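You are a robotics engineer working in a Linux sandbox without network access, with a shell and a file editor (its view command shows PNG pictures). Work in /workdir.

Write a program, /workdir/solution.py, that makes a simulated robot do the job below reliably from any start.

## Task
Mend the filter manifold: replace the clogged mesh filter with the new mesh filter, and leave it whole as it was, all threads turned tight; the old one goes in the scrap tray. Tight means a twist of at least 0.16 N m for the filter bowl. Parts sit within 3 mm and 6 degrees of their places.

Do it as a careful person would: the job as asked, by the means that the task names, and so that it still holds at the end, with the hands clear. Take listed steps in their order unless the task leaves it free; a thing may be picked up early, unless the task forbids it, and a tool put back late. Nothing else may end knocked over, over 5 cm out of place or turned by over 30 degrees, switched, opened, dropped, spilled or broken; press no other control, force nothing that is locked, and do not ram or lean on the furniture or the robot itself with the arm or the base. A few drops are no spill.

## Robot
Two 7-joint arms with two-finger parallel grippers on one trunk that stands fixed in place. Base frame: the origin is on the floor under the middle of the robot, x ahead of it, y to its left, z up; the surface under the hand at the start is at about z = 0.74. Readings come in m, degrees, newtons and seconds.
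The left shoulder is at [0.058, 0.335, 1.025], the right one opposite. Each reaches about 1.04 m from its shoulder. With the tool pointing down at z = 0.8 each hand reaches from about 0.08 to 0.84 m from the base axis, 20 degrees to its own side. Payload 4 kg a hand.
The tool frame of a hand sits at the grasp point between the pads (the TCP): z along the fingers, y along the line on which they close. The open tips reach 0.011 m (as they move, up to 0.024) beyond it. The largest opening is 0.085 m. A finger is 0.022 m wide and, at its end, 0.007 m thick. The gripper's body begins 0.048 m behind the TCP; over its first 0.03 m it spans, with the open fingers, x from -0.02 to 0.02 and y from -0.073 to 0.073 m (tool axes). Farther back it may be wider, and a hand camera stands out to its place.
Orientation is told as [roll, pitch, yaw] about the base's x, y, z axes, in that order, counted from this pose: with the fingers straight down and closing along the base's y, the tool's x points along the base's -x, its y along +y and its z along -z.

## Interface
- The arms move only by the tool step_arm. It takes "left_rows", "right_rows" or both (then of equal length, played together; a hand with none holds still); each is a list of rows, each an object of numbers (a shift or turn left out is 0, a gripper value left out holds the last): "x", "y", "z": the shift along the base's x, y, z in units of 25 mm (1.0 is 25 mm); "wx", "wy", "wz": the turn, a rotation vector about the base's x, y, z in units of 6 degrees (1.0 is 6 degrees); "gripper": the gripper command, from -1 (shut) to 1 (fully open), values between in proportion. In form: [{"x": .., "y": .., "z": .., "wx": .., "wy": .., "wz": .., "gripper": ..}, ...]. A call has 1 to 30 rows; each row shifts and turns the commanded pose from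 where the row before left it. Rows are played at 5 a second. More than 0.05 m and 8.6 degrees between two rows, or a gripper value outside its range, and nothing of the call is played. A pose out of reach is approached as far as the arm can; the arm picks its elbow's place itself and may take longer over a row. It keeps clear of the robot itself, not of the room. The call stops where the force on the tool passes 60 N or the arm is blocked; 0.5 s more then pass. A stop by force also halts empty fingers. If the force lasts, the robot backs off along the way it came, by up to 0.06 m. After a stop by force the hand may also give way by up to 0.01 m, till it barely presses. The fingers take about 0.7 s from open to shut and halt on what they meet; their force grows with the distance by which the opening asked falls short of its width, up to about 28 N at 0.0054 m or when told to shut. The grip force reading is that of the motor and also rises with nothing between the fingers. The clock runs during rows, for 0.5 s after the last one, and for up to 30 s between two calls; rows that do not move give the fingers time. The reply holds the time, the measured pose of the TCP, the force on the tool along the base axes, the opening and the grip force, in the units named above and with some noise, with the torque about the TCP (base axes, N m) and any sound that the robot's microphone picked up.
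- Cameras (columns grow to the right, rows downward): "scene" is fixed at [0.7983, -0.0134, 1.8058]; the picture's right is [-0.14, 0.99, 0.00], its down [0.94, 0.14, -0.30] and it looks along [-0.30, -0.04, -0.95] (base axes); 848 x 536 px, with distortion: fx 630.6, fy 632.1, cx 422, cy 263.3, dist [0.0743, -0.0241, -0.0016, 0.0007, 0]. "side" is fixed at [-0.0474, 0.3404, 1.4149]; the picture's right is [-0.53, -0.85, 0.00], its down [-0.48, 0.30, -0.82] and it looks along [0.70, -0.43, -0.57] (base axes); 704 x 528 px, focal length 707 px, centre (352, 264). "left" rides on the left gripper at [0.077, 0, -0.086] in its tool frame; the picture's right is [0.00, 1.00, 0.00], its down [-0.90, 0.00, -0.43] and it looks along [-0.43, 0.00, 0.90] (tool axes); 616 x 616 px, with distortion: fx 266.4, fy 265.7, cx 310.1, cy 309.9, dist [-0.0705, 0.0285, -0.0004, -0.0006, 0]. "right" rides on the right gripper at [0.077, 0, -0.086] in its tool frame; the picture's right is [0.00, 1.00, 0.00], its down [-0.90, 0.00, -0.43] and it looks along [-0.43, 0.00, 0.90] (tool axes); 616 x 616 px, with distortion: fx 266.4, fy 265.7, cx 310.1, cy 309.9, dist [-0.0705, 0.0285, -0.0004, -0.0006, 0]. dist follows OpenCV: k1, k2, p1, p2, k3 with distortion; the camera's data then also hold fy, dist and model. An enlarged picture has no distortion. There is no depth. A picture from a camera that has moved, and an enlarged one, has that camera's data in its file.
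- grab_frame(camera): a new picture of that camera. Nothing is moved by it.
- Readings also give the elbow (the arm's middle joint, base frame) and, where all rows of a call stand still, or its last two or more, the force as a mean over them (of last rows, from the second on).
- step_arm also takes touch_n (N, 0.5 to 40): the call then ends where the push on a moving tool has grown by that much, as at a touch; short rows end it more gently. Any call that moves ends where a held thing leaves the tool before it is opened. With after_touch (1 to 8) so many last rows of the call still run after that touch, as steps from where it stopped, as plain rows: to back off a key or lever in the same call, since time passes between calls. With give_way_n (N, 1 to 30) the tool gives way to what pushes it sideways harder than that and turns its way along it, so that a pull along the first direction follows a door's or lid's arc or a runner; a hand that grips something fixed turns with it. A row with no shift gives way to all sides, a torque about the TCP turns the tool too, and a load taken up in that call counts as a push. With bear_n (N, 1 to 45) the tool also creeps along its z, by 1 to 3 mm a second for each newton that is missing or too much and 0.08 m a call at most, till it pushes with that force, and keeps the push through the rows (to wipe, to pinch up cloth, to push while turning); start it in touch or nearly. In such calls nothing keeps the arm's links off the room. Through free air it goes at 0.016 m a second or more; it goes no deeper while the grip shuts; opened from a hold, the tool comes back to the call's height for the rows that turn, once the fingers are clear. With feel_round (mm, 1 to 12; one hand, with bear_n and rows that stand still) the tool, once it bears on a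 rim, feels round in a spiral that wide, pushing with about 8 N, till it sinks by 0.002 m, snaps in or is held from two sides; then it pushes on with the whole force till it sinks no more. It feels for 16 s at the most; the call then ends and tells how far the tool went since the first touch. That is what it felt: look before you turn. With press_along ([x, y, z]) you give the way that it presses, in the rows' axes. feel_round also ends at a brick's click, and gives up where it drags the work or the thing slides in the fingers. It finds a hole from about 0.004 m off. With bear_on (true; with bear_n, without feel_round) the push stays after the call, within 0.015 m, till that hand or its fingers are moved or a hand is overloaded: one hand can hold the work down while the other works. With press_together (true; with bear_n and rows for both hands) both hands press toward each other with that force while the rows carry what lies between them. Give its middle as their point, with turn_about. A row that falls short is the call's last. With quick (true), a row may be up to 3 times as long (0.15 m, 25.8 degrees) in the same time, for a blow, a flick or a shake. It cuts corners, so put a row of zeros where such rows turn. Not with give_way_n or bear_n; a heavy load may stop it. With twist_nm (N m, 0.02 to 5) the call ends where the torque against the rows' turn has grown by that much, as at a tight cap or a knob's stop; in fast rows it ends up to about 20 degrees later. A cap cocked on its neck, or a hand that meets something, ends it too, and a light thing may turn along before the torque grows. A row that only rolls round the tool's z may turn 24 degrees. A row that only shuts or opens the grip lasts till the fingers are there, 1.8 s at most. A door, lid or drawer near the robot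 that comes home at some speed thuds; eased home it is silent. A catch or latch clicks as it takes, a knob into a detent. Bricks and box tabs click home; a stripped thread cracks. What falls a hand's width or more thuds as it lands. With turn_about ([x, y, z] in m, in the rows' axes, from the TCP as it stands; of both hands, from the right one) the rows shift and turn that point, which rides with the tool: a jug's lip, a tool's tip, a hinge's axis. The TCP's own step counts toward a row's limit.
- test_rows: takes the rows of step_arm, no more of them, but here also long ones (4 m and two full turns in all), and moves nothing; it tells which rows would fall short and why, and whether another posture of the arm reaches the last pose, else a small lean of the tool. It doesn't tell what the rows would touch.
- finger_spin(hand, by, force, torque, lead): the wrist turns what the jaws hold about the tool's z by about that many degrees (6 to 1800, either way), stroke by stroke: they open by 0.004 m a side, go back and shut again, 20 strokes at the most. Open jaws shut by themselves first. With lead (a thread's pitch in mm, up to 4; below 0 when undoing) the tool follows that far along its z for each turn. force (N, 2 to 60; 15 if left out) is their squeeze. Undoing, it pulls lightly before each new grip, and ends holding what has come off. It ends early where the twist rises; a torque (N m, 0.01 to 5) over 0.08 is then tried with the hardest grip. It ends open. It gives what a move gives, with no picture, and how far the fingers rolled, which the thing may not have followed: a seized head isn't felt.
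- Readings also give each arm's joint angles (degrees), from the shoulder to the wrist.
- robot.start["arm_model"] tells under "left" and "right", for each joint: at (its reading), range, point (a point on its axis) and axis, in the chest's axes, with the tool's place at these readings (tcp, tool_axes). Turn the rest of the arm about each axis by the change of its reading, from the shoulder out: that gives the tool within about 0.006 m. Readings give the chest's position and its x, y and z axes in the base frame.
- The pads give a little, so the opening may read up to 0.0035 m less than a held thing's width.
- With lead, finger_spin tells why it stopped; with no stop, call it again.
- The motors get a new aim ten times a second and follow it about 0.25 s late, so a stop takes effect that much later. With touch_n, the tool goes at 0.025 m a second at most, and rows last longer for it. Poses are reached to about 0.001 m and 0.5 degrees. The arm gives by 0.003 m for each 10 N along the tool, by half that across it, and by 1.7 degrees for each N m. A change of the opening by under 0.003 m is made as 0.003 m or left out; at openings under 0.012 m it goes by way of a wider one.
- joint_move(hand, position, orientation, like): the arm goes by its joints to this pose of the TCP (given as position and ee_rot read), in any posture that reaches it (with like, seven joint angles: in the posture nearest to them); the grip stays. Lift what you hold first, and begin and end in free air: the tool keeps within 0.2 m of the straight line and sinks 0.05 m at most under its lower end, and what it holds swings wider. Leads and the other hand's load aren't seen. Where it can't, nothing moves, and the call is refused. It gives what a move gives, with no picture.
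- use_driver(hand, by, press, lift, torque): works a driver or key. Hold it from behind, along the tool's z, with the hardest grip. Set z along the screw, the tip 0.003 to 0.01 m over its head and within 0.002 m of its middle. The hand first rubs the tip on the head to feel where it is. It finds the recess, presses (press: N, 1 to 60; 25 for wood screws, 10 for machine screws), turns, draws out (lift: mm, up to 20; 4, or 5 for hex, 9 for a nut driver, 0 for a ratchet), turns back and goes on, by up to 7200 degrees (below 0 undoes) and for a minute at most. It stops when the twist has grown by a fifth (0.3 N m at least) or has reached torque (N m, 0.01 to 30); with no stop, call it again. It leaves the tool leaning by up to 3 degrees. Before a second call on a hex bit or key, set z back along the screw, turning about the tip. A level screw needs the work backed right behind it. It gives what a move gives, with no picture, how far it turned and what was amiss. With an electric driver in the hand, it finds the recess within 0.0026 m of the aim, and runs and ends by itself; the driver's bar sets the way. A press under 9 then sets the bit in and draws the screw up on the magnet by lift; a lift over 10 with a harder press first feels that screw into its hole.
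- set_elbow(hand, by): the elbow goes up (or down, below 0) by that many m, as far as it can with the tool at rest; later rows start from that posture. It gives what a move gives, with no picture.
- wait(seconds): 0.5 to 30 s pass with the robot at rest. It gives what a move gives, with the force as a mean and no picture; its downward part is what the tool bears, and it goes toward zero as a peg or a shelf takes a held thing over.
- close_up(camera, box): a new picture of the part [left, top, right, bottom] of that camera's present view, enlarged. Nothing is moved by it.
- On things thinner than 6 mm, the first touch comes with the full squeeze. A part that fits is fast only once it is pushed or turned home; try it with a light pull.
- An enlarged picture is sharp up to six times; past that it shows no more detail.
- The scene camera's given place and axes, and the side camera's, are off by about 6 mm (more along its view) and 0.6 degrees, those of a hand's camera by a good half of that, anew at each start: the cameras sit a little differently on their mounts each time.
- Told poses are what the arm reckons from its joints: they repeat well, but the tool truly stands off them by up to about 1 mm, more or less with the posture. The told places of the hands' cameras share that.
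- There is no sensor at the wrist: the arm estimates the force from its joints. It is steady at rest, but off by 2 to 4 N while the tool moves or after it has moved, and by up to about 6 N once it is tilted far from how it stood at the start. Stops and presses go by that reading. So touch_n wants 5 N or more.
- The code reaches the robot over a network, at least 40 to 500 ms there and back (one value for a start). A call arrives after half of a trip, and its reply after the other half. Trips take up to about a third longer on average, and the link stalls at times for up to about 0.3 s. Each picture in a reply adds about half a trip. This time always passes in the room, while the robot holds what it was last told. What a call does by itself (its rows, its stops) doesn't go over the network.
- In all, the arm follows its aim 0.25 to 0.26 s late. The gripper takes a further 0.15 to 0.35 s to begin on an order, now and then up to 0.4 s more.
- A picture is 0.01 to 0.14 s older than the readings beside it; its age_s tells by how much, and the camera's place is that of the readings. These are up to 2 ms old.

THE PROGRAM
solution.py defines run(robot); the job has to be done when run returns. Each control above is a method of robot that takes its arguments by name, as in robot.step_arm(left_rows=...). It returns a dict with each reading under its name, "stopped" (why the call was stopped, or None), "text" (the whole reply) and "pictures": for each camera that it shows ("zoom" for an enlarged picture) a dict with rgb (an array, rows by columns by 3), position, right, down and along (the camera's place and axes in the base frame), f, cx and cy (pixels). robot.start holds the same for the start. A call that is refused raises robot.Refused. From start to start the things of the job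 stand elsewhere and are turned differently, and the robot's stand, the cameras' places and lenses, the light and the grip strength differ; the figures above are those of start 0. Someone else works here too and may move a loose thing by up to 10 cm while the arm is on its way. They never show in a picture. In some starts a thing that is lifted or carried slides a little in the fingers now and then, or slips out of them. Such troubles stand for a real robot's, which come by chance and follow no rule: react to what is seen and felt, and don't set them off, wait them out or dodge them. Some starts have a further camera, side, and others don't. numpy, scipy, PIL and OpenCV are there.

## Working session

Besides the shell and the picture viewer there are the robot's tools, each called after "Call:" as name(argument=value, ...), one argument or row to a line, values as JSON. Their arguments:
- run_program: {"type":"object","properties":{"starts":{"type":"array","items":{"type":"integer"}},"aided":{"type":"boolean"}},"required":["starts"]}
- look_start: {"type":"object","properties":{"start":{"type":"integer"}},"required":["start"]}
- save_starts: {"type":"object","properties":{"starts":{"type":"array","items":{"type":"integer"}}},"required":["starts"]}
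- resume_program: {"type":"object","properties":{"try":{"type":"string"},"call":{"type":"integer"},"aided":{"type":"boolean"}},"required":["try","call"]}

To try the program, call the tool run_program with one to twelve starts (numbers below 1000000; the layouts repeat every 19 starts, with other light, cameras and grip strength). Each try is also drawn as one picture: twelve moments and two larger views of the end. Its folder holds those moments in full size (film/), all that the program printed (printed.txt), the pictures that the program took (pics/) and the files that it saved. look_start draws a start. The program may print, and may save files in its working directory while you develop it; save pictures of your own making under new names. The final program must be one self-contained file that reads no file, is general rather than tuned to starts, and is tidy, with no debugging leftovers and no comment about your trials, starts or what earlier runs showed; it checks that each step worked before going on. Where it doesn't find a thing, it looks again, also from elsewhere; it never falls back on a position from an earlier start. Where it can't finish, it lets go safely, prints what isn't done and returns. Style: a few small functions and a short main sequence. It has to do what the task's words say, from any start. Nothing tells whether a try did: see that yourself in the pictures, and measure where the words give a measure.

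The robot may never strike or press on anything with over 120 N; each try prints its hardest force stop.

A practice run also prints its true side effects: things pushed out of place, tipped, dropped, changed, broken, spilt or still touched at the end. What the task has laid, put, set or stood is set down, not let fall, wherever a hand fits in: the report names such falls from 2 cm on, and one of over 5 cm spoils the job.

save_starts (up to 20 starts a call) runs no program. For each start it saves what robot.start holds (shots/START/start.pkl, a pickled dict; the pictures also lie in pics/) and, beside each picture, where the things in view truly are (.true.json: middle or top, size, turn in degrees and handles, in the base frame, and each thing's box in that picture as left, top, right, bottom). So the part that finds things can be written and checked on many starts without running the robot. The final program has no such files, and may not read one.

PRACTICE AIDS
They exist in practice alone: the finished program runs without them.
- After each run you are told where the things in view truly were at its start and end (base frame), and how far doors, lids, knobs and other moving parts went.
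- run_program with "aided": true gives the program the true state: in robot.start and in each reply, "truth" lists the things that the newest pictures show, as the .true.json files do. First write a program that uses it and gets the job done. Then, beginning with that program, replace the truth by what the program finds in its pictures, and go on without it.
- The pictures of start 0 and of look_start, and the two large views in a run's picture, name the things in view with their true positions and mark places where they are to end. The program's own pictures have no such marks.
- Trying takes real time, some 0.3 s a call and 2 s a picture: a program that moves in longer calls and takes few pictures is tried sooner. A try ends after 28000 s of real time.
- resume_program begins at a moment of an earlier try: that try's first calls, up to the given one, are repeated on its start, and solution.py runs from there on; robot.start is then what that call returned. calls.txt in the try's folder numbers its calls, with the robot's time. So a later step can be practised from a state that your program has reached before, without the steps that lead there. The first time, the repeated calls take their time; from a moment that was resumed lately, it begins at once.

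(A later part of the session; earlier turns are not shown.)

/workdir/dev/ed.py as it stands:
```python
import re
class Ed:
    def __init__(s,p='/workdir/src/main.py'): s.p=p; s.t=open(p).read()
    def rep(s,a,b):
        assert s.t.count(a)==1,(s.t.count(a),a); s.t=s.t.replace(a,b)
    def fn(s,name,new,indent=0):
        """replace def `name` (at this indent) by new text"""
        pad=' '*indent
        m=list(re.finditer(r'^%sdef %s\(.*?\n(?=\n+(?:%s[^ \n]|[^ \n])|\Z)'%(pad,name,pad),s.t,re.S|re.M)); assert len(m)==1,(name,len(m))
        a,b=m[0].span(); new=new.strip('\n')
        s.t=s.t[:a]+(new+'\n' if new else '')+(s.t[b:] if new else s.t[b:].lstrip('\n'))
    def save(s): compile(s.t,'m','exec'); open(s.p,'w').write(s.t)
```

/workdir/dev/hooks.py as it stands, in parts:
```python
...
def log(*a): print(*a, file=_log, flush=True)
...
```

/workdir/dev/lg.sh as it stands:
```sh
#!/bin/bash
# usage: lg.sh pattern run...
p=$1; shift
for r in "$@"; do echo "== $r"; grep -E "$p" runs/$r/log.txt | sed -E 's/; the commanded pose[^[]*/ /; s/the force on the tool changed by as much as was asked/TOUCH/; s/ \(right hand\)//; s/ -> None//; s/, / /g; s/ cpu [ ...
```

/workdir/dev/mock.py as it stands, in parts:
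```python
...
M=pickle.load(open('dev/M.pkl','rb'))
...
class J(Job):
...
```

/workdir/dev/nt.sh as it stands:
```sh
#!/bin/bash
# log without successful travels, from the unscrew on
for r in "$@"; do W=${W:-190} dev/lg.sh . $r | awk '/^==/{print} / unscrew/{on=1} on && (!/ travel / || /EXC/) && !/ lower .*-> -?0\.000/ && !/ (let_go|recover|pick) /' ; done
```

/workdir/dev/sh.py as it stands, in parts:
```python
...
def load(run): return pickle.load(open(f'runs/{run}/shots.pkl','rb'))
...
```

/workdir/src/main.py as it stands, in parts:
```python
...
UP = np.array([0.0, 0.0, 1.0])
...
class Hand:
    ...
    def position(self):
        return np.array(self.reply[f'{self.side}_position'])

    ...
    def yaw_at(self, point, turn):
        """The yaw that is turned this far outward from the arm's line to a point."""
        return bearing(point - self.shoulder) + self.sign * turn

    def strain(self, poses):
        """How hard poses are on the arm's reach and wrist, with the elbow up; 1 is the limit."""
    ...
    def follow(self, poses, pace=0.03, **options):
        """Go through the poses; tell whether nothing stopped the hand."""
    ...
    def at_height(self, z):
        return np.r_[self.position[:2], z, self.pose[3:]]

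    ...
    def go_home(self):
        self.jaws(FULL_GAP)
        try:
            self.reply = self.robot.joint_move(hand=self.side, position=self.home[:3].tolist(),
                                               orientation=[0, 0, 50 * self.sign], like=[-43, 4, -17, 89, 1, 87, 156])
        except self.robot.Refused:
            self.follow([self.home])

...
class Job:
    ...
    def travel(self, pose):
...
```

Call:
run_program(
  starts=[70,77,82,83,88,81,79,86,80,71,74,85],
  aided=true,
)

```text
start 70: the program ran to its end; ended at 811 s after 371 calls; force stops 0; side effects: none; picture: runs/020_start70/film.png
truly, at the start (base frame, m): new mesh filter middle [0.529, -0.175, 0.778], turned -7.0 degrees; filter bowl middle [0.625, 0.015, 0.841], turned -90.0 degrees; scrap tray top [0.645, 0.245, 0.743], turned -90.0 degrees; scrap tray middle [0.645, 0.245, 0.755], turned -90.0 degrees
truly, at the end (base frame, m): new mesh filter middle [0.625, 0.015, 0.826], turned -7.0 degrees; filter bowl middle [0.625, 0.015, 0.841], turned -105.0 degrees; clogged mesh filter middle [0.645, 0.244, 0.782], turned -74.0 degrees; scrap tray top [0.645, 0.245, 0.743], turned -90.0 degrees; leaflet middle [0.869, -0.117, 0.873], turned -89.0 degrees; scrap tray middle [0.645, 0.245, 0.755], turned -90.0 degrees
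Trying again: the filter bowl slipped out.
Done: the new filter is in, the bowl is tight and the old filter is in the scrap tray.

start 77: the program ran to its end; ended at 612 s after 304 calls; force stops 0; side effects: none; picture: runs/020_start77/film.png
truly, at the start (base frame, m): new mesh filter middle [0.704, 0.015, 0.778], turned 133.0 degrees; filter bowl middle [0.625, -0.035, 0.841], turned -90.0 degrees; scrap tray top [0.645, 0.195, 0.743], turned -90.0 degrees; scrap tray middle [0.645, 0.195, 0.755], turned -90.0 degrees
truly, at the end (base frame, m): new mesh filter middle [0.624, -0.035, 0.826], turned 134.0 degrees; filter bowl middle [0.625, -0.035, 0.841], turned -134.0 degrees; clogged mesh filter middle [0.641, 0.191, 0.782], turned -90.0 degrees; scrap tray top [0.645, 0.195, 0.743], turned -90.0 degrees; leaflet middle [0.874, -0.049, 0.873], turned -79.0 degrees; scrap tray middle [0.645, 0.195, 0.755], turned -90.0 degrees
Done: the new filter is in, the bowl is tight and the old filter is in the scrap tray.

start 82: the program ran to its end; ended at 659 s after 326 calls; force stops 0; side effects: none; picture: runs/020_start82/film.png
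truly, at the start (base frame, m): new mesh filter middle [0.812, -0.29, 0.778], turned 50.0 degrees; filter bowl middle [0.625, -0.035, 0.841], turned -90.0 degrees; scrap tray top [0.645, 0.195, 0.743], turned -90.0 degrees; scrap tray middle [0.645, 0.195, 0.755], turned -90.0 degrees
truly, at the end (base frame, m): new mesh filter middle [0.625, -0.035, 0.826], turned 51.0 degrees; filter bowl middle [0.625, -0.035, 0.841], turned -132.0 degrees; clogged mesh filter middle [0.644, 0.193, 0.782], turned -90.0 degrees; scrap tray top [0.645, 0.195, 0.743], turned -90.0 degrees; scrap tray middle [0.645, 0.195, 0.755], turned -90.0 degrees; leaflet middle [0.929, 0.091, 0.873], turned -93.0 degrees
Done: the new filter is in, the bowl is tight and the old filter is in the scrap tray.

start 83: the program ran to its end; ended at 687 s after 293 calls; force stops 0; side effects: none; picture: runs/020_start83/film.png
truly, at the start (base frame, m): new mesh filter middle [0.648, -0.253, 0.778], turned 30.0 degrees; filter bowl middle [0.575, -0.135, 0.841], turned -90.0 degrees; scrap tray top [0.595, 0.095, 0.743], turned -90.0 degrees
truly, at the end (base frame, m): new mesh filter middle [0.575, -0.136, 0.826], turned 30.0 degrees; filter bowl middle [0.575, -0.135, 0.841], turned -103.0 degrees; clogged mesh filter middle [0.594, 0.094, 0.782], turned -75.0 degrees; scrap tray top [0.595, 0.095, 0.743], turned -90.0 degrees; scrap tray middle [0.595, 0.095, 0.755], turned -90.0 degrees; leaflet middle [0.909, -0.253, 0.873], turned -80.0 degrees
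Done: the new filter is in, the bowl is tight and the old filter is in the scrap tray.

start 88: the program ran to its end; ended at 709 s after 347 calls; force stops 0; side effects: none; picture: runs/020_start88/film.png
truly, at the start (base frame, m): new mesh filter middle [0.693, -0.14, 0.778], turned 12.0 degrees; filter bowl middle [0.575, 0.065, 0.841], turned -90.0 degrees; scrap tray top [0.595, 0.295, 0.743], turned -90.0 degrees; scrap tray middle [0.595, 0.295, 0.755], turned -90.0 degrees
truly, at the end (base frame, m): new mesh filter middle [0.575, 0.064, 0.826], turned 42.0 degrees; filter bowl middle [0.575, 0.065, 0.841], turned -104.0 degrees; clogged mesh filter middle [0.594, 0.293, 0.782], turned -75.0 degrees; scrap tray top [0.595, 0.295, 0.743], turned -90.0 degrees; scrap tray middle [0.595, 0.295, 0.755], turned -90.0 degrees; leaflet middle [0.895, -0.033, 0.873], turned -94.0 degrees
Trying again: the jaws missed the filter spring.
Done: the new filter is in, the bowl is tight and the old filter is in the scrap tray.

start 81: the program ran to its end; ended at 811 s after 374 calls; force stops 0; side effects: none; picture: runs/020_start81/film.png
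truly, at the start (base frame, m): new mesh filter middle [0.683, -0.271, 0.778], turned -27.0 degrees; filter bowl middle [0.625, -0.035, 0.841], turned -90.0 degrees; scrap tray top [0.645, 0.195, 0.743], turned -90.0 degrees; scrap tray middle [0.645, 0.195, 0.755], turned -90.0 degrees
truly, at the end (base frame, m): new mesh filter middle [0.626, -0.034, 0.826], turned -27.0 degrees; filter bowl middle [0.625, -0.035, 0.841], turned -129.0 degrees; scrap tray top [0.645, 0.195, 0.743], turned -90.0 degrees; scrap tray middle [0.645, 0.195, 0.755], turned -90.0 degrees; leaflet middle [0.936, 0.04, 0.873], turned -95.0 degrees
Trying again: the jaws missed the filter spring.
Done: the new filter is in, the bowl is tight and the old filter is in the scrap tray.

start 79: the program ran to its end; ended at 593 s after 288 calls; force stops 0; side effects: none; picture: runs/020_start79/film.png
truly, at the start (base frame, m): new mesh filter middle [0.703, 0.097, 0.778], turned 17.0 degrees; filter bowl middle [0.675, -0.035, 0.841], turned -90.0 degrees; scrap tray top [0.695, 0.195, 0.743], turned -90.0 degrees
truly, at the end (base frame, m): new mesh filter middle [0.676, -0.035, 0.826], turned 1.0 degrees; filter bowl middle [0.675, -0.035, 0.841], turned -116.0 degrees; clogged mesh filter middle [0.671, 0.193, 0.782], turned -85.0 degrees; scrap tray top [0.695, 0.195, 0.743], turned -90.0 degrees; leaflet middle [0.923, 0.077, 0.873], turned -99.0 degrees; scrap tray middle [0.695, 0.195, 0.755], turned -90.0 degrees
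Done: the new filter is in, the bowl is tight and the old filter is in the scrap tray.

start 86: the program ran to its end; ended at 684 s after 273 calls; force stops 0; side effects: none; picture: runs/020_start86/film.png
truly, at the start (base frame, m): new mesh filter middle [0.602, -0.118, 0.778], turned 69.0 degrees; filter bowl middle [0.675, -0.135, 0.841], turned -90.0 degrees; scrap tray top [0.695, 0.095, 0.743], turned -90.0 degrees
truly, at the end (base frame, m): new mesh filter middle [0.675, -0.135, 0.826], turned 68.0 degrees; filter bowl middle [0.675, -0.135, 0.841], turned -133.0 degrees; clogged mesh filter middle [0.696, 0.07, 0.782], turned -75.0 degrees; scrap tray top [0.695, 0.095, 0.743], turned -90.0 degrees; leaflet middle [0.896, -0.246, 0.873], turned -83.0 degrees; scrap tray middle [0.695, 0.095, 0.755], turned -90.0 degrees
Done: the new filter is in, the bowl is tight and the old filter is in the scrap tray.

start 80: the program ran to its end; ended at 621 s after 276 calls; force stops 0; side effects: none; picture: runs/020_start80/film.png
truly, at the start (base frame, m): new mesh filter middle [0.459, -0.132, 0.778], turned 12.0 degrees; filter bowl middle [0.525, -0.085, 0.841], turned -90.0 degrees; scrap tray top [0.545, 0.145, 0.743], turned -90.0 degrees; scrap tray middle [0.545, 0.145, 0.755], turned -90.0 degrees
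truly, at the end (base frame, m): new mesh filter middle [0.526, -0.085, 0.826], turned -3.0 degrees; filter bowl middle [0.525, -0.085, 0.841], turned -87.0 degrees; clogged mesh filter middle [0.544, 0.145, 0.782], turned -90.0 degrees; scrap tray top [0.545, 0.145, 0.743], turned -90.0 degrees; scrap tray middle [0.545, 0.145, 0.755], turned -90.0 degrees; leaflet middle [0.821, 0.009, 0.873], turned -83.0 degrees
Done: the new filter is in, the bowl is tight and the old filter is in the scrap tray.

start 71: the program ran to its end; ended at 584 s after 275 calls; force stops 0; side effects: none; picture: runs/020_start71/film.png
truly, at the start (base frame, m): new mesh filter middle [0.534, -0.131, 0.778], turned -97.0 degrees; filter bowl middle [0.525, -0.035, 0.841], turned -90.0 degrees; scrap tray top [0.545, 0.195, 0.743], turned -90.0 degrees; scrap tray middle [0.545, 0.195, 0.755], turned -90.0 degrees
truly, at the end (base frame, m): new mesh filter middle [0.525, -0.034, 0.826], turned -98.0 degrees; filter bowl middle [0.525, -0.035, 0.841], turned -89.0 degrees; clogged mesh filter middle [0.521, 0.194, 0.782], turned -90.0 degrees; scrap tray top [0.545, 0.195, 0.743], turned -90.0 degrees; scrap tray middle [0.545, 0.195, 0.755], turned -90.0 degrees; leaflet middle [0.852, 0.082, 0.873], turned -85.0 degrees
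Done: the new filter is in, the bowl is tight and the old filter is in the scrap tray.

start 74: the program ran to its end; ended at 554 s after 275 calls; force stops 0; side effects: none; picture: runs/020_start74/film.png
truly, at the start (base frame, m): new mesh filter middle [0.581, -0.159, 0.778], turned 63.0 degrees; filter bowl middle [0.575, -0.035, 0.841], turned -90.0 degrees; scrap tray top [0.595, 0.195, 0.743], turned -90.0 degrees; scrap tray middle [0.595, 0.195, 0.755], turned -90.0 degrees; leaflet middle [0.79, -0.152, 0.873], turned -85.0 degrees
truly, at the end (base frame, m): new mesh filter middle [0.575, -0.035, 0.826], turned 63.0 degrees; filter bowl middle [0.575, -0.035, 0.841], turned -91.0 degrees; clogged mesh filter middle [0.595, 0.195, 0.782], turned -60.0 degrees; scrap tray top [0.595, 0.195, 0.743], turned -90.0 degrees; leaflet middle [0.79, -0.152, 0.873], turned -85.0 degrees; scrap tray middle [0.595, 0.195, 0.755], turned -90.0 degrees
Done: the new filter is in, the bowl is tight and the old filter is in the scrap tray.

start 85: the program ran to its end; ended at 624 s after 278 calls; force stops 0; side effects: none; picture: runs/020_start85/film.png
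truly, at the start (base frame, m): new mesh filter middle [0.487, -0.078, 0.778], turned 74.0 degrees; filter bowl middle [0.525, 0.015, 0.841], turned -90.0 degrees; scrap tray top [0.545, 0.245, 0.743], turned -90.0 degrees; scrap tray middle [0.545, 0.245, 0.755], turned -90.0 degrees; leaflet middle [0.747, -0.08, 0.873], turned -91.0 degrees
truly, at the end (base frame, m): new mesh filter middle [0.525, 0.016, 0.826], turned 89.0 degrees; filter bowl middle [0.525, 0.015, 0.841], turned -98.0 degrees; clogged mesh filter middle [0.545, 0.244, 0.782], turned -60.0 degrees; scrap tray top [0.545, 0.245, 0.743], turned -90.0 degrees; leaflet middle [0.747, -0.08, 0.873], turned -91.0 degrees; scrap tray middle [0.545, 0.245, 0.755], turned -90.0 degrees
Done: the new filter is in, the bowl is tight and the old filter is in the scrap tray.
```

```bash
cd /workdir; W=180 dev/nt.sh 020_start81 020_start70 | grep -vE 'STOP [0-9]+: TOUCH| lower ' | cut -c1-170; W=180 dev/lg.sh 'recognise|feel_in|feel_axis|EXC' 020_start88 020_start77 020_start82 020_start83
```

```text
== 020_start81
324/621 unscrew 
324/625 choose bowl set aside -> (left,([.6254 -.0343 .8801 300 .],0.0683,[.4755 .0541 .74],255,0)) 
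330 glance bowl #27 match 0.87 marks 1.00 err [0.4 0.7 0. ] tilt 0/0
340 ease_off 
348 check_grip #28 P([.0005 -.0001 .0327]|[. -. -1.000]) match 0.98 err [ 1. 0.8 -1.8] tilt 0/0
 STOP 6 (left hand): TOUCH [.4745 .053 .8242] [-1.9 -1.4 -0.9] 0.15
359 glance bowl #29 match 0.91 marks 1.00 err [1.5 1.1 0. ] tilt 0/0
359/682 set_down [.4755 .0541 .74] 255 0 
359/687 choose spring set aside -> (left,([.6254 -.0343 .8906 255 .],0.0454,[.4155 -.0359 .74],270,0)) 
366 glance spring #30 match 0.66 marks 1.00 err [0.4 0.7 0. ] tilt 0/0
379 check_grip #31 P([.0002 .0001 .0178]|[. . -1.000]) match 0.93 err [ 0.6 0.9 -1.3] tilt 0/0
 STOP 6 (left hand): TOUCH [.4146 -.0362 .7665] [-3.2 -1.4 3.1] 0.24
390 glance spring #32 match 0.69 marks 0.96 err [0.5 1.1 0. ] tilt 0/0
390/730 set_down [.4155 -.0359 .74] 270 0 
401/742 find_tray 
401/745 choose clogged in the scrap tray -> (left,([.6254 -.0343 .8444 30 .],0.0498,[.644 .1945 .743],30,0)) 
409 glance clogged #34 match 0.57 marks 1.00 err [0.4 0.7 0. ] tilt 0/0
424 check_grip #35 P([-.0002 -. .0211]|[-. . -1.000]) match 0.56 err [ 0.8 0.2 -2.8] tilt 0/0
 STOP 7 (left hand): TOUCH [.6438 .1943 .8001] [-1.8 -0.5 0.6] 0.12
436 glance clogged #36 match 0.67 marks 1.00 err [ 1. 0.5 -1. ] tilt 0/0
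436/782 set_down [.644 .1945 .743] 30 0 
439/786 find_tray 
439/791 choose new on the manifold -> (right,([.6833 -.271 .7974 315 .],0.0498,[.6254 -.0343 .788],315,0)) 
449/799 go_home [.3598 .48 1.120 50 .1] gap 0.0850 F[-2.1 0.5 0.2] j[-33 3 -7 90 1 87 156]
456 glance new #38 match 0.84 marks 1.00 err [ 0.3 -0. 1. ] tilt 0/0
470 check_grip #39 P([-.0003 -. .0179]|[-. . -1.000]) match 0.91 err [ 0.1 -0.1 0.7] tilt 0/0
484 glance new #40 match 0.64 marks 1.00 err [-0.6 -0.3 0. ] tilt 0/0
484/837 set_down [.6254 -.0343 .788] 315 0 
484/838 choose spring on the manifold -> (left,([.4155 -.0359 .7666 45 .],0.0454,[.6254 -.0343 .864],45,0)) 
494/845 go_home [.3602 -.4795 1.119 -50 .1] gap 0.0850 F[0.2 -0.8 0.4] j[-38 3 -13 90 1 87 156]
501 glance spring #41 match 0.56 marks 0.47 err [0.5 1.1 0. ] tilt 0/0
 seat belief #43 0.12 
 recognise #47 P([.3436 -.0478 .75]|[. . 1.000]) belief 0.23 [(0.0 0.38) (0.0 0.38) (0.46 1.0) (0.0 0.38)] 
 recognise #52 P([.3448 -.0474 .7496]|[. . 1.000]) belief 0.84 [(0.69 1.0) (0.79 1.0) (0.86 1.0) (0.82 1.0)] err [-0.2 -0.4 -0.4] tilt 0/0
586 find spring [.4158 -.0363 .7674] P([.4155 -.0359 .75]|[. . 1.000]) 
586 find_again spring [.4158 -.0363 .7674] 
586/958 choose spring on the manifold -> (left,([.3448 -.0474 .7662 255 .],0.0454,[.6254 -.0343 .864],255,0)) 
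600 glance spring #53 match 0.64 marks 0.65 err [-0.2 -0.4 -0.4] tilt 0/0
616 check_grip #54 P([.0007 -.0001 .0215]|[-.01 -. -1.000]) match 0.78 err [ 0.6 0.1 -4.2] tilt 0/0
 STOP 10 (left hand): TOUCH [.6247 -.0349 .8909] [-2.0 -1.0 1.5] 0.07
629 glance spring #55 match 0.68 marks 1.00 err [ 0.4 -0.3 0. ] tilt 0/0
629/1010 set_down [.6254 -.0343 .864] 255 0 
629/1011 choose bowl on the manifold -> (left,([.4758 .0553 .824 255 10],0.0683,[.6254 -.0343 .796],255,0)) 
635 glance bowl #56 match 0.95 marks 1.00 err [1.5 1.1 0. ] tilt 0/0
648 check_grip #57 P([.0051 .0001 .0325]|[-.17 . -.99]) match 0.98 err [ 1.1 1.7 -1.5] tilt 0/0
 STOP 25 (left hand): TOUCH [.6259 -.0326 .8808] [-1.5 -0.7 -0.2] 0.2
661 glance bowl #58 match 0.85 marks 1.00 err [0.4 0.7 0. ] tilt 0/0
661/1054 set_down [.6254 -.0343 .796] 255 0 
 STOP finger_spin the twist at the wrist rose to the torque asked for 222.0 3 [.6261 -.0342 .87] [-2.0 -2.9 1.4] 0.09
 STOP finger_spin the twist at the wrist rose to the torque asked for 2.0 2 [.6258 -.0346 .8699] [-0.3 -1.5 1.8] 0.0
 recognise #62 P([.625 -.0348 .8397]|[. . 1.000]) belief 0.87 [(0.89 1.0) (0.85 1.0) (0.75 1.0) (0.86 1.0)] err [-0. 0.2 -1.3] tilt 0/0
798 find bowl [.6254 -.0343 .] P([.6254 -.0343 .8405]|[. . 1.000]) 
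798/1246 tighten -> True dz -0.0008
== 020_start70
315/582 unscrew 
315/586 choose bowl set aside -> (left,([.6251 .0151 .8801 300 .],0.0683,[.4759 .1042 .74],270,0)) 
320 glance bowl #30 match 0.84 marks 1.00 err [0.1 0.1 0. ] tilt 0/0
331 ease_off 
 STOP 7 (left hand): the held thing left the tool [.6256 .015 .9654] [-0.5 3.2 0.8] 0.18
333 travel [.4759 .1044 .8445 270 .1] -> EXC the filter bowl slipped out [.6256 .015 .9654 -45 .] gap 0.0105 F[-0.5 3.2 0.8] j[44 57 54 40 -43 96 -147]
333/612 set_down [.4759 .1042 .74] 270 0 -> EXC the filter bowl slipped out 
 seat belief #32 0.64 err [0.1 0.1 0. ] tilt 0/0
353 find_again bowl [.6256 .015 .9654] 
452/745 unscrew 
452/749 choose bowl set aside -> (left,([.6251 .0151 .8801 300 .],0.0683,[.4759 .1042 .74],270,0)) 
467 ease_off 
474 check_grip #33 P([-.0004 -.0001 .0329]|[-. -. -1.000]) match 0.95 err [-0.3 -0.3 -1.1] tilt 0/1
 STOP 7 (left hand): TOUCH [.4759 .1048 .8249] [1.0 1.8 -3.1] 0.19
483 glance bowl #34 match 0.86 marks 1.00 err [-0.1 -0.8 0. ] tilt 0/0
483/784 set_down [.4759 .1042 .74] 270 0 
483/788 choose spring set aside -> (left,([.6251 .0151 .8906 270 .],0.0454,[.4159 .0142 .74],270,0)) 
490 glance spring #35 match 0.65 marks 1.00 err [-0.9 0.1 0. ] tilt 0/0
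504 check_grip #36 P([-.0001 -. .0168]|[. . -1.000]) match 0.93 err [ 0.1 -0.5 -0.2] tilt 0/0
 STOP 6 (left hand): TOUCH [.4167 .0151 .7664] [-0.2 1.1 1.5] 0.07
513 glance spring #37 match 0.60 marks 0.64 err [-1.1 -0.8 0. ] tilt 0/0
513/819 set_down [.4159 .0142 .74] 270 0 
524/829 find_tray 
524/831 choose clogged in the scrap tray -> (left,([.6251 .0151 .8444 30 .],0.0498,[.6445 .2434 .743],45,0)) 
530 glance clogged #39 match 0.71 marks 1.00 err [-0.9 -0.9 0. ] tilt 0/0
545 check_grip #40 P([-.0006 . .0174]|[-. . -1.000]) match 0.39 err [-0.2 -1.1 -0.2] tilt 0/0
 STOP 6 (left hand): TOUCH [.6442 .2424 .7996] [1.7 4.0 2.4] 0.36
554 glance clogged #41 match 0.72 marks 1.00 err [-0.5 -0.6 -1. ] tilt 0/0
554/866 set_down [.6445 .2434 .743] 45 0 
557/869 find_tray 
557/872 choose new on the manifold -> (left,([.5296 -.1755 .7973 30 .],0.0498,[.6251 .0151 .788],30,0)) 
564 glance new #43 match 0.83 marks 1.00 err [ 0.6 -0.5 0.9] tilt 0/0
578 check_grip #44 P([.0007 .0001 .0196]|[-. . -1.000]) match 0.77 err [-0.3 -0.7 -0.6] tilt 0/0
 STOP 25 (left hand): TOUCH [.6256 .0156 .8451] [0.4 1.6 0.9] 0.07
593 glance new #45 match 0.69 marks 1.00 err [0.1 0.1 0. ] tilt 0/0
593/910 set_down [.6251 .0151 .788] 30 0 
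593/912 choose spring on the manifold -> (left,([.4159 .0142 .7666 30 .],0.0454,[.6251 .0151 .864],30,0)) 
600 glance spring #46 match 0.65 marks 0.81 err [-1.1 -0.8 0. ] tilt 0/0
614 check_grip #47 P([-.0002 -.0004 .0203]|[-. . -1.000]) match 0.78 err [-1.2 -0.5 -2.3] tilt 0/1
 STOP 10 (left hand): TOUCH [.6251 .0153 .892] [-0.9 2.5 0.6] 0.27
626 glance spring #48 match 0.74 marks 1.00 err [-0.9 -0.9 0. ] tilt 0/0
626/952 set_down [.6251 .0151 .864] 30 0 
626/954 choose bowl on the manifold -> (left,([.4759 .1042 .8241 45 .],0.0683,[.6251 .0151 .796],45,0)) 
632 glance bowl #49 match 0.90 marks 1.00 err [-0.1 -0.8 0. ] tilt 0/0
644 check_grip #50 P([-.0002 -.0001 .0325]|[-. -. -1.000]) match 0.99 err [-0.9 -0.8 -1.1] tilt 0/1
 STOP 24 (left hand): TOUCH [.6243 .0146 .8807] [0.2 2.9 -1.8] 0.24
657 glance bowl #51 match 0.89 marks 1.00 err [0.1 0.1 0. ] tilt 0/0
657/992 set_down [.6251 .0151 .796] 45 0 
 STOP finger_spin the twist at the wrist rose to the torque asked for 222.0 3 [.6253 .0157 .8693] [0.7 3.4 0.6] 0.16
 STOP finger_spin the twist at the wrist rose to the torque asked for 0.0 2 [.6253 .0156 .8696] [0.3 2.8 -0.2] 0.06
 recognise #55 P([.6249 .0139 .8402]|[. . 1.000]) belief 0.84 [(0.84 1.0) (0.61 1.0) (0.84 1.0) (0.8 1.0)] err [-0.1 -1.1 -0.8] tilt 0/0
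795 find bowl [.6251 .0151 .] P([.6251 .0151 .8404]|[. . 1.000]) 
795/1175 tighten -> True dz -0.0002
== 020_start88
 recognise #9 P([.5759 .0641 .8407]|[. . 1.000]) belief 0.81 [(0.78 1.0) (0.82 1.0) (0.8 1.0) (0.69 1.0)] err [ 0.9 -0.9 -0.3] tilt 0/0
 recognise #19 P([.6936 -.1407 .779]|[. . 1.000]) belief 0.87 [(0.86 1.0) (0.87 1.0) (0.87 1.0) (0.86 1.0)] err [ 0.6 -0.7 1. ] tilt 0/0
130 travel [.36 -.48 1.120 -50 .] -> EXC the hand did not get there [.4262 -.4092 1.085 -97 .] gap 0.0852 F[0.2 0.0 -0.4] j[-64 44 -104 89 43 100 47]
200 feel_axis seen [.5759 .0641 .8407] felt [.5751 .0647 .] true [.575 .065 .841]
435/778 pick spring ([.3659 .0341 .7666 15 .],0.0454,[.5751 .0647 .864],15,0) -> EXC the jaws missed the filter spring gap 0.0000
 recognise #45 P([.3435 .1075 .75]|[. . 1.000]) belief 0.25 [(0.0 0.38) (0.49 1.0) (0.0 0.38) (0.0 0.38)] 
 recognise #50 P([.3446 .1063 .7504]|[. . 1.000]) belief 0.79 [(0.69 1.0) (0.86 1.0) (0.06 0.15) (0.72 1.0)] err [-0.4 -0.7 0.4] tilt 0/0
 recognise #60 P([.5747 .0632 .8394]|[. . 1.000]) belief 0.84 [(0.82 1.0) (0.59 1.0) (0.8 1.0) (0.85 1.0)] err [-0.3 -1.8 -1.6] tilt 0/0
== 020_start77
 recognise #9 P([.6247 -.035 .8408]|[. . 1.000]) belief 0.85 [(0.79 1.0) (0.86 1.0) (0.84 1.0) (0.68 1.0)] err [-0.3 -0. -0.2] tilt 0/0
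 recognise #14 P([.7035 .0154 .7793]|[. . 1.000]) belief 0.90 [(0.84 1.0) (0.87 1.0) (0.9 1.0) (0.9 1.0)] err [-0.5 0.4 1.3] tilt 0/0
190 feel_axis seen [.6247 -.035 .8408] felt [.6251 -.0346 .] true [.625 -.035 .841]
 recognise #43 P([.6253 -.0354 .84]|[. . 1.000]) belief 0.89 [(0.9 1.0) (0.88 1.0) (0.78 1.0) (0.83 1.0)] err [ 0.3 -0.4 -1. ] tilt 0/0
== 020_start82
 recognise #9 P([.6254 -.0353 .8401]|[. . 1.000]) belief 0.84 [(0.79 1.0) (0.86 1.0) (0.83 1.0) (0.74 1.0)] err [ 0.4 -0.3 -0.9] tilt 0/0
 recognise #21 P([.8119 -.2895 .7789]|[. . 1.000]) belief 0.84 [(0.83 1.0) (0.8 1.0) (0.84 1.0) (0.83 1.0)] err [-0.1 0.5 0.9] tilt 0/0
209 feel_axis seen [.6254 -.0353 .8401] felt [.6247 -.0351 .] true [.625 -.035 .841]
 recognise #50 P([.6242 -.0354 .8398]|[. . 1.000]) belief 0.89 [(0.9 1.0) (0.85 1.0) (0.79 1.0) (0.88 1.0)] err [-0.8 -0.4 -1.2] tilt 0/0
== 020_start83
 recognise #9 P([.5747 -.1358 .841]|[. . 1.000]) belief 0.81 [(0.79 1.0) (0.8 1.0) (0.66 1.0) (0.83 1.0)] err [-0.3 -0.8 0. ] tilt 0/0
 recognise #14 P([.6475 -.2536 .7792]|[. . 1.000]) belief 0.90 [(0.87 1.0) (0.88 1.0) (0.86 1.0) (0.91 1.0)] err [-0.5 -0.6 1.2] tilt 0/0
211 feel_axis seen [.5747 -.1358 .841] felt [.5747 -.1348 .] true [.575 -.135 .841]
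 recognise #43 P([.5748 -.1347 .84]|[. . 1.000]) belief 0.85 [(0.88 1.0) (0.81 1.0) (0.75 1.0) (0.79 1.0)] err [-0.2 0.3 -1. ] tilt 0/0
```

View /workdir/runs/020_start81/film.png

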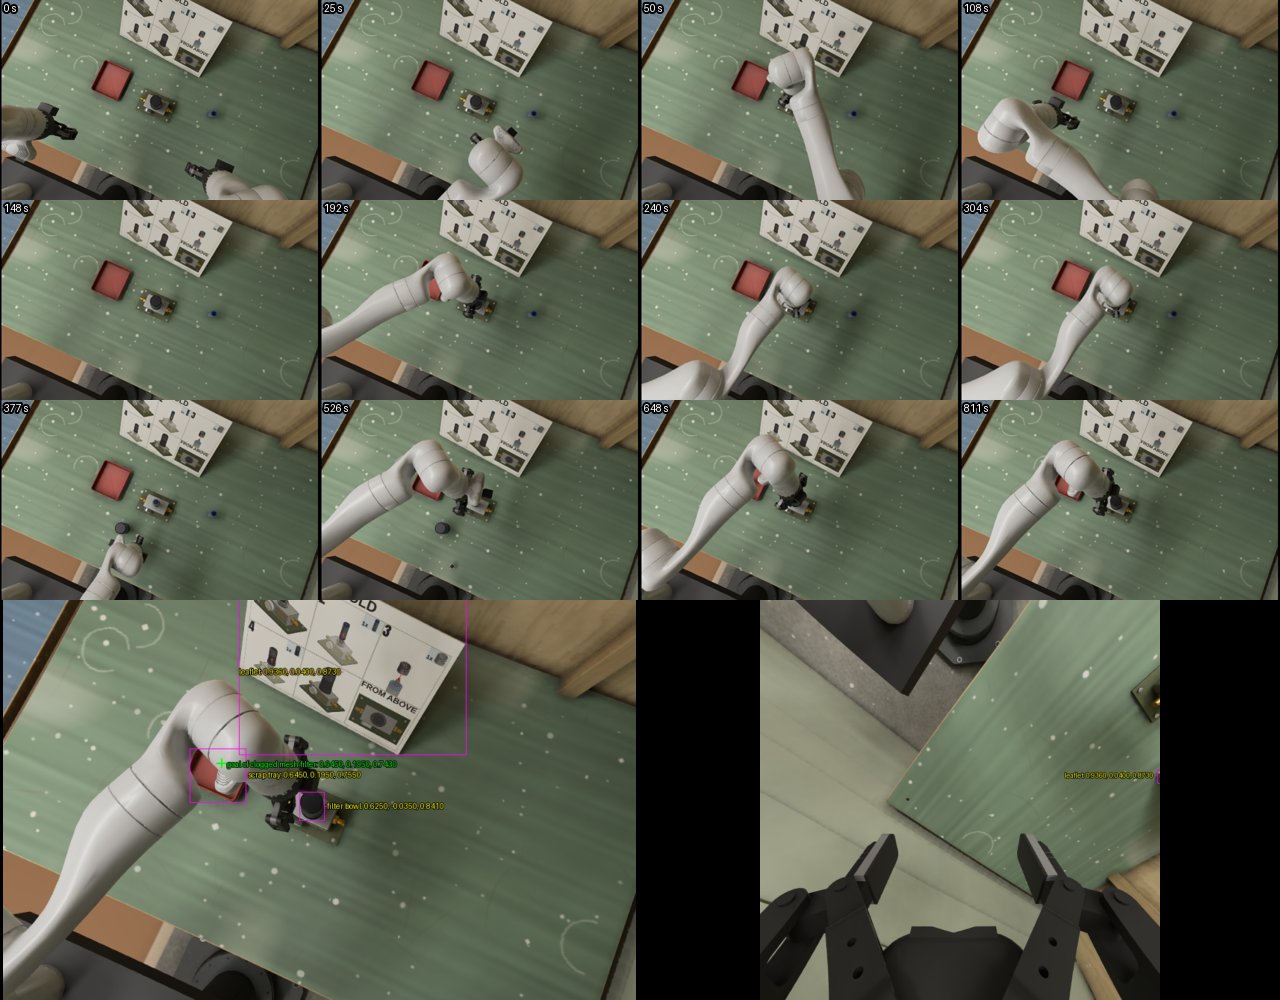

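```bash
cd /workdir; W=220 dev/lg.sh . 020_start88 | sed -n 8,32p; grep -h "travel.*EXC" runs/01[89]*/log.txt runs/020*/log.txt | grep -v slipped | cut -c1-200; grep -h STOP runs/01[89]*/log.txt runs/020*/log.txt | grep -vE "changed by as much|finger_spin|left the tool" | cut -c1-250
```

```text
56 travel [.5755 .0642 .9711 -277 .] [.576 .0643 .9712 83 .1] gap 0.0852 F[0.8 -0.1 -0.8] j[25 59 -50 36 41 95 -149]
 recognise #9 P([.5759 .0641 .8407]|[. . 1.000]) belief 0.81 [(0.78 1.0) (0.82 1.0) (0.8 1.0) (0.69 1.0)] err [ 0.9 -0.9 -0.3] tilt 0/0
57 find bowl [.65 .065 .74] 
98 travel [.6936 -.1408 .9079 -28 .] [.6938 -.1409 .9087 -28 .2] gap 0.0852 F[0.7 0.1 -0.2] j[0 70 -77 40 68 97 113]
103 travel [.6936 -.1408 .9079 -118 .] [.6932 -.1409 .9076 -118 .3] gap 0.0852 F[0.2 -0.1 -0.5] j[1 68 -70 40 61 95 24]
109 travel [.6936 -.1408 .9079 -208 .] [.6935 -.1409 .9076 152 -.1] gap 0.0852 F[-0.3 0.0 1.1] j[2 66 -61 40 53 92 -64]
114 travel [.6936 -.1408 .9079 -298 .] [.6936 -.1409 .9081 62 .3] gap 0.0852 F[-0.8 1.0 -0.7] j[3 63 -49 41 42 88 -151]
 recognise #19 P([.6936 -.1407 .779]|[. . 1.000]) belief 0.87 [(0.86 1.0) (0.87 1.0) (0.87 1.0) (0.86 1.0)] err [ 0.6 -0.7 1. ] tilt 0/0
115 find new [.5759 .0641 .] 
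 STOP 29: the arm was blocked [.4262 -.4092 1.085] [0.2 0.0 -0.4] 0.07
130 travel [.36 -.48 1.120 -50 .] -> EXC the hand did not get there [.4262 -.4092 1.085 -97 .] gap 0.0852 F[0.2 0.0 -0.4] j[-64 44 -104 89 43 100 47]
137 go_home [.3593 -.4801 1.121 -50 .] gap 0.0852 F[0.3 -0.1 -2.0] j[-49 4 -23 89 1 87 155]
160 calibrate [-1.6 0.9 2. ] [-0.14 -0.03 -0.24]
170 travel [.5759 .0641 .9373 287 10] [.5755 .0639 .9368 -72 10] gap 0.0852 F[-0.3 -2.1 -0.2] j[10 39 -25 75 10 61 -140]
176 lower [.5759 .0641 .8697 287 .] -> -3.04e-05 [.5753 .0641 .8697 -73 .2] gap 0.0644 F[0.3 -1.5 -2.1] j[17 47 -20 71 16 65 -146]
200 feel_axis seen [.5759 .0641 .8407] felt [.5751 .0647 .] true [.575 .065 .841]
200/392 survey tray ([.5978 .2959 .],88.63,[.063 .0724]) bare 233 bench [.65 .065 .74]
203 travel [.5751 .0647 .9373 2 10] [.5748 .065 .9373 2 10] gap 0.0644 F[-0.8 -0.9 -0.2] j[-3 65 -90 76 75 93 104]
207 lower [.5751 .0647 .8697 2 .] -> 0.0002696 [.5757 .0651 .87 2 .2] gap 0.0644 F[-0.5 -1.5 -0.5] j[-2 73 -87 70 73 93 110]
289 let_go 
289/532 unscrew 
289/539 choose bowl set aside -> (left,([.5751 .0647 .8801 285 .],0.0683,[.4259 .1241 .74],285,0)) 
294 travel [.5751 .0647 .944 285 .] [.5752 .0646 .9449 -75 -.1] gap 0.0852 F[0.6 -1.2 -0.1] j[52 50 58 66 -41 84 -106]
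296 glance bowl #25 match 0.86 marks 1.00 err [ 0.1 -0.3 0. ] tilt 0/0
300 lower [.5751 .0647 .8801 285 .] -> -0.001195 [.5751 .0648 .8789 -75 -.1] gap 0.0680 F[0.8 -0.2 0.3] j[53 54 57 72 -44 76 -103]
  130/299 travel [.36 -.48 1.120 -50 .] -> EXC the hand did not get there [.4262 -.4092 1.085 -97 .] gap 0.0852 F[0.2, 0.0, -0.4] j[-64, 44, -104, 89, 43, 100, 47] cpu 0.2
      STOP step_arm stopped in row 29 (right hand): the arm was blocked; the commanded pose is now the measured one   [.4262 -.4092 1.085] [0.2, 0.0, -0.4] 0.07
```

```bash
cd /workdir; ls runs/020_start88 runs/020_start88/film; sed -n 60,75p runs/020_start88/calls.txt | cut -c1-200; ls shots | head -30; python - <<'EOF'
import pickle,numpy as np
from scipy.spatial.transform import Rotation as R
s=pickle.load(open('shots/12/start.pkl','rb'))
m=s['arm_model']['right']; print(m)
EOF
```

```text
runs/020_start88:
calls.txt
film
film.png
log.txt
pics
printed.txt
shots.pkl
solution.py

runs/020_start88/film:
00_0s.png
01_31s.png
02_56s.png
03_103s.png
04_137s.png
05_179s.png
06_242s.png
07_300s.png
08_371s.png
09_463s.png
10_575s.png
11_709s.png
60 113.6 s step_arm
61 114.7 s wait
62 114.8 s close_up
63 130.3 s step_arm
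64 131.1 s step_arm
65 137.3 s joint_move
66 140.8 s step_arm
67 142.0 s wait
68 142.1 s close_up
69 144.7 s step_arm
70 145.8 s wait
71 145.9 s close_up
72 148.0 s step_arm
73 149.1 s wait
74 149.2 s close_up
75 151.1 s step_arm
0
1
10
11
12
13
14
15
16
17
18
2
3
4
5
6
7
8
9
{'at': [39.06, 11.33, 0.29, 73.27, -0.06, 95.41, 141.23], 'range': [[-175.0, 175.0], [-126.0, 126.0], [-175.0, 175.0], [2.0, 145.0], [-175.0, 175.0], [-117.0, 117.0], [-175.0, 175.0]], 'point': [[0.06, -0.33, -0.1284], [0.0634, -0.3342, 0.0], [0.0995, -0.3131, 0.2063], [0.1276, -0.2821, 0.4126], [0.2854, -0.1471, 0.4322], [0.3675, -0.0809, 0.4421], [0.3673, -0.0807, 0.2747]], 'axis': [[0.0, 0.0, 1.0], [-0.6302, 0.7765, 0.0], [-0.1526, -0.1238, -0.9805], [-0.6264, 0.7795, -0.001], [-0.776, -0.6237, -0.0941], [-0.6264, 0.7795, 0.0001], [0.0002, 0.0, 1.0]], 'slides': [False, False, False, False, False, False, False], 'tcp': [0.3673, -0.0807, 0.1326], 'tool_axes': [[-1.0, -0.0003, 0.0002], [-0.0003, 1.0, 0.0], [-0.0002, 0.0, -1.0]]}
```

```bash
cd /workdir; cat > dev/fk.py <<'EOF'
import pickle,numpy as np,re,glob,sys
from scipy.spatial.transform import Rotation as R
s=pickle.load(open('/workdir/shots/12/start.pkl','rb'))
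def fk(j,side='right'):
    m=s['arm_model'][side]; P=np.array(m['point']+[m['tcp']]); A=np.array(m['axis'])
    for i in range(7):
        r=R.from_rotvec(A[i]*np.radians(j[i]-m['at'][i])); P[i+1:]=P[i]+r.apply(P[i+1:]-P[i]); 
        if i<6: A[i+1:]=r.apply(A[i+1:])
    return P+[0,0,1.025]
if __name__=='__main__':
    print(np.round(fk([-64,44,-104,89,43,100,47]),3))
    print(np.round(fk([-49,4,-23,89,1,87,155]),3))
    # elbow extremes over the logged stops
    rows=[]
    for f in sorted(glob.glob('runs/01[3489]*/log.txt')+glob.glob('runs/02*/log.txt')):
        t=open(f).read(); b=re.search(r'bench \[(\S+) (\S+)',t)
        if not b: continue
        by=float(b.group(2))
        for l in t.split('\n'):
            m=re.search(r'\[(\S+) (\S+) (\S+) \S+ \S+\] gap .* j(\[.*?\])',l)
            if m:
                j=eval(m.group(4)); p=np.array([float(m.group(i)) for i in (1,2,3)])
                for side in ('right','left'):
                    P=fk(j,side)
                    if np.linalg.norm(P[-1]-p)<.03: rows.append((round(P[3,1]-(by-.7),3),round(P[3,2],3),side,f[5:16],l.strip()[:60],j))
    print(len(rows)); 
    for r in sorted(rows)[:10]: print(r)
    for r in sorted(rows,key=lambda r:r[1])[:10]: print(r)
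EOF
python dev/fk.py
```

```text
[[ 0.06  -0.33   0.897]
 [ 0.055 -0.332  1.025]
 [ 0.113 -0.467  1.176]
 [ 0.174 -0.595  1.332]
 [ 0.338 -0.472  1.374]
 [ 0.423 -0.412  1.393]
 [ 0.423 -0.41   1.226]
 [ 0.423 -0.409  1.084]]
[[ 0.06  -0.33   0.897]
 [ 0.056 -0.334  1.025]
 [ 0.061 -0.349  1.235]
 [ 0.073 -0.354  1.445]
 [ 0.263 -0.44   1.435]
 [ 0.358 -0.486  1.43 ]
 [ 0.36  -0.484  1.263]
 [ 0.361 -0.484  1.121]]
3492
(np.float64(0.038), np.float64(1.294), 'right', '014_start47', '1149/1933 travel [.36 -.48 1.120 -50 .] -> None [.3602 -.480', [-75, 51, -122, 88, 47, 115, 95])
(np.float64(0.04), np.float64(1.332), 'right', '020_start88', '130/299 travel [.36 -.48 1.120 -50 .] -> EXC the hand did no', [-64, 44, -104, 89, 43, 100, 47])
(np.float64(0.075), np.float64(1.228), 'right', '014_start47', '1068/1818 travel [.7377 -.3742 .8924 -150 -40] -> None [.737', [-48, 62, -65, 86, 53, 30, 7])
(np.float64(0.076), np.float64(1.182), 'right', '014_start47', '894/1515 travel [.4312 -.1325 .8899 -82 -40] -> None [.4321 ', [-44, 69, -86, 112, 42, 48, 47])
(np.float64(0.079), np.float64(1.118), 'right', '014_start47', '903/1527 lower [.4312 -.1325 .7683 -82 -40] -> -0.001117 [.4', [-41, 78, -70, 115, 55, 34, 48])
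(np.float64(0.079), np.float64(1.342), 'right', '014_start47', '1407/2343 travel [.36 -.48 1.120 -50 .] -> None [.3601 -.479', [94, -42, 65, 91, 39, 106, 107])
(np.float64(0.084), np.float64(1.351), 'right', '020_start70', '147/337 travel [.36 -.48 1.120 -50 .] -> None [.3601 -.4802 ', [-83, 40, -110, 89, 39, 104, 108])
(np.float64(0.102), np.float64(1.202), 'right', '014_start47', '1082/1839 travel [.7472 -.3656 .9193 -134 -30] -> None [.747', [-40, 66, -73, 64, 46, 60, 31])
(np.float64(0.108), np.float64(1.364), 'right', '014_start47', '1411/2347 go_home  -> None [.3328 -.4864 1.157 -51 4] gap 0.', [80, -37, 57, 91, 35, 104, 112])
(np.float64(0.112), np.float64(1.202), 'right', '014_start47', '1046/1795 travel [.7642 -.3783 .9054 -135 -30] -> None [.763', [-38, 66, -67, 60, 40, 59, 36])
(np.float64(0.969), np.float64(0.958), 'left', '014_start32', '612/1089 lower [.419 -.1919 .7958 45 -60] -> 0.0008134 [.419', [8, 100, -93, 56, 40, 72, 83])
(np.float64(0.969), np.float64(0.973), 'left', '014_start32', '608/1079 travel [.4192 -.1918 .8165 45 -60] -> None [.4193 -', [8, 98, -94, 57, 40, 72, 81])
(np.float64(0.969), np.float64(0.973), 'left', '014_start32', '610/1086 travel [.419 -.1919 .8158 45 -60] -> None [.419 -.1', [8, 98, -94, 57, 40, 72, 81])
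(np.float64(0.233), np.float64(1.038), 'right', '014_start45', '477/851 lower [.535 -.2657 .7676 -63 -60] -> 0.00119 [.535 -', [-39, 89, -63, 61, 16, 86, 114])
(np.float64(0.13), np.float64(1.074), 'right', '014_start43', '827/1273 lower [.8062 -.2765 .7671 -143 -60] -> -0.0006075 [', [-40, 84, -58, 82, 18, 0, 60])
(np.float64(0.502), np.float64(1.106), 'right', '014_start42', '618/1116 travel [.8447 -.3062 .9047 -130 -30] -> None [.8444', [-175, -78, -85, 31, -117, 95, 73])
(np.float64(0.502), np.float64(1.106), 'right', '014_start42', '632/1137 travel [.8447 -.3062 .9047 -310 30] -> None [.8436 ', [-175, -78, -82, 31, -120, 96, -108])
(np.float64(0.233), np.float64(1.111), 'right', '014_start45', '469/843 travel [.535 -.2657 .8865 -63 -60] -> None [.5353 -.', [-40, 79, -68, 64, 11, 90, 106])
(np.float64(1.292), np.float64(1.111), 'left', '014_start46', '1358/2262 travel [.8579 .4189 .8865 135 -60] -> None [.8581 ', [-42, 79, -59, 48, -1, 44, 79])
(np.float64(0.652), np.float64(1.117), 'right', '014_start35', '491/865 lower [.5436 .1851 .7686 270 .2014] -> -0.0006972 [.', [38, 78, -48, 28, 47, 83, 31])
```

View /workdir/runs/020_start88/film/04_137s.png

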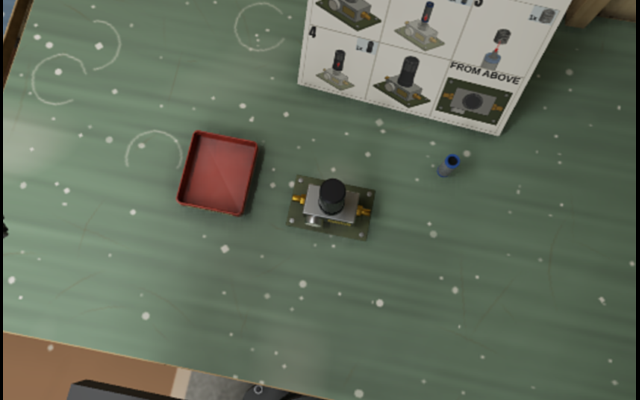

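```bash
cd /workdir; cat > /tmp/e5.py <<'EOF'
import sys; sys.path.insert(0,'dev')
from ed import Ed
e=Ed()
e.rep("""        self.home = np.array([0.36, 0.48 * self.sign, 1.12, 50 * self.sign, 0])
""","""        self.home = np.array([0.36, 0.48 * self.sign, 1.12, 50 * self.sign, 0])
        self.station = np.array([0.48, 0.15 * self.sign, 1.0])  # in easy reach, whichever way the wrist is turned
""")
e.rep("""        station = np.array([0.48, 0.15 * self.sign, 1.0])
        self.follow([[0.5""","""        self.follow([[0.5""")
e.rep("self.follow([np.r_[station, self.yaw_at(station, 45), 0]])","self.follow([np.r_[self.station, self.yaw_at(self.station, 45), 0]])")
e.rep("np.array([0.5, 0.15 * self.sign, 0.95, start[3] + share * turn, 0])","np.r_[self.station - 0.05 * UP, start[3] + share * turn, 0]")
e.rep("""    def use(self, hand):
        if hand is not self.hand:
            with suppress(Mishap):
                self.travel(self.hand.home)
            self.hand.go_home()
            self.hand = hand
""","""    def park(self):
        station = self.hand.station
        with suppress(Mishap):
            self.travel(np.r_[station + 0.12 * UP, self.hand.yaw_at(station, 45), 0])
        self.hand.go_home()

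    def use(self, hand):
        if hand is not self.hand:
            self.park()
            self.hand = hand
""")
e.rep("""            self.hand.follow([self.hand.at_height(self.hand.position[2] + 0.03)])
""","""            self.park()
""")
e.save()
EOF
python /tmp/e5.py; awk 'length>120' src/main.py; python - <<'EOF'
import sys; sys.path.insert(0,'/workdir/dev')
import os; os.chdir('/workdir')
from mock import *
j=J(M[list(M)[0]])
for h in j.hands:
    print([round(float(h.strain(np.r_[h.station+dz*UP,h.yaw_at(h.station,t),0])),2) for dz in (-.05,0,.12) for t in (30,45,180,330)])
EOF
```

```text
[0.95, 0.85, 0.63, 0.95, 0.95, 0.85, 0.64, 0.95, 0.95, 0.85, 0.79, 0.95]
[0.95, 0.85, 0.63, 0.95, 0.95, 0.85, 0.64, 0.95, 0.95, 0.85, 0.79, 0.95]
```

```bash
cd /workdir; python - <<'EOF'
import re,glob,numpy as np,collections
rows=[];n=0
for f in sorted(glob.glob('runs/01[013489]*/log.txt')+glob.glob('runs/02*/log.txt')):
    part=None
    for l in open(f):
        m=re.search(r' pick (\w+) \(\[(\S+) (\S+) (\S+) (\S+) (\S+)\].*-> None',l)
        if m: part=m.group(1); tilt=m.group(6); z=m.group(4)
        m=re.search(r'check_grip .*P\(\[(\S+) (\S+) (\S+)\]\|\[(\S+) (\S+) (\S+)\]\) match (\S+) err \[\s*(\S+)\s+(\S+)\s+(\S+)\s*\] tilt (\S+)',l)
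        if m and part:
            n+=1
            off=float(m.group(3)+'0')*1e3+float(m.group(10)); nom=dict(bowl=31,spring=16.5,new=18.4,clogged=18.4)[part]
            if abs(float(m.group(6)+'0'))>.9 and (abs(off-nom)>4 or int(m.group(11).split('/')[1].split('.')[0])>3): rows.append((f[5:16],part,tilt,z,round(off-nom,1),'err',m.group(8,9,10),m.group(11),m.group(7)))
print(n)
for r in rows: print(r)
EOF
grep -c "held thing left" runs/01[013489]*/log.txt runs/02*/log.txt | grep -v ":0"
```

```text
391
('010_start0/', 'bowl', '.', '.824', 20.6, 'err', ('-2.4', '0.3', '-1.'), '9/0', '0.89')
('010_start0/', 'bowl', '.', '.824', 20.3, 'err', ('-0.1', '1.', '-0.4'), '7/7', '0.98')
('010_start0/', 'bowl', '.', '.8242', 5.7, 'err', ('-0.6', '-1.', '-0.1'), '0/0', '0.96')
('011_start28', 'spring', '.', '.7672', -0.5, 'err', ('0.6', '-0.', '-2.8'), '0/180', '0.78')
('014_start41', 'spring', '.', '.7669', -0.7, 'err', ('0.3', '0.2', '-0.5'), '0/180', '0.82')
('014_start47', 'bowl', '.', '.8801', 4.5, 'err', ('0.4', '-0.4', '1.6'), '0/1', '0.95')
('018_start53', 'bowl', '.', '.8241', 21.5, 'err', ('0.4', '1.5', '0.5'), '0/0', '0.98')
('020_start74', 'bowl', '.', '.8801', 7.7, 'err', ('0.1', '0.1', '-0.2'), '0/0', '0.94')
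runs/011_start20/log.txt:1
runs/014_start47/log.txt:1
runs/018_start54/log.txt:1
runs/018_start56/log.txt:1
runs/019_start62/log.txt:1
runs/020_start70/log.txt:1
```

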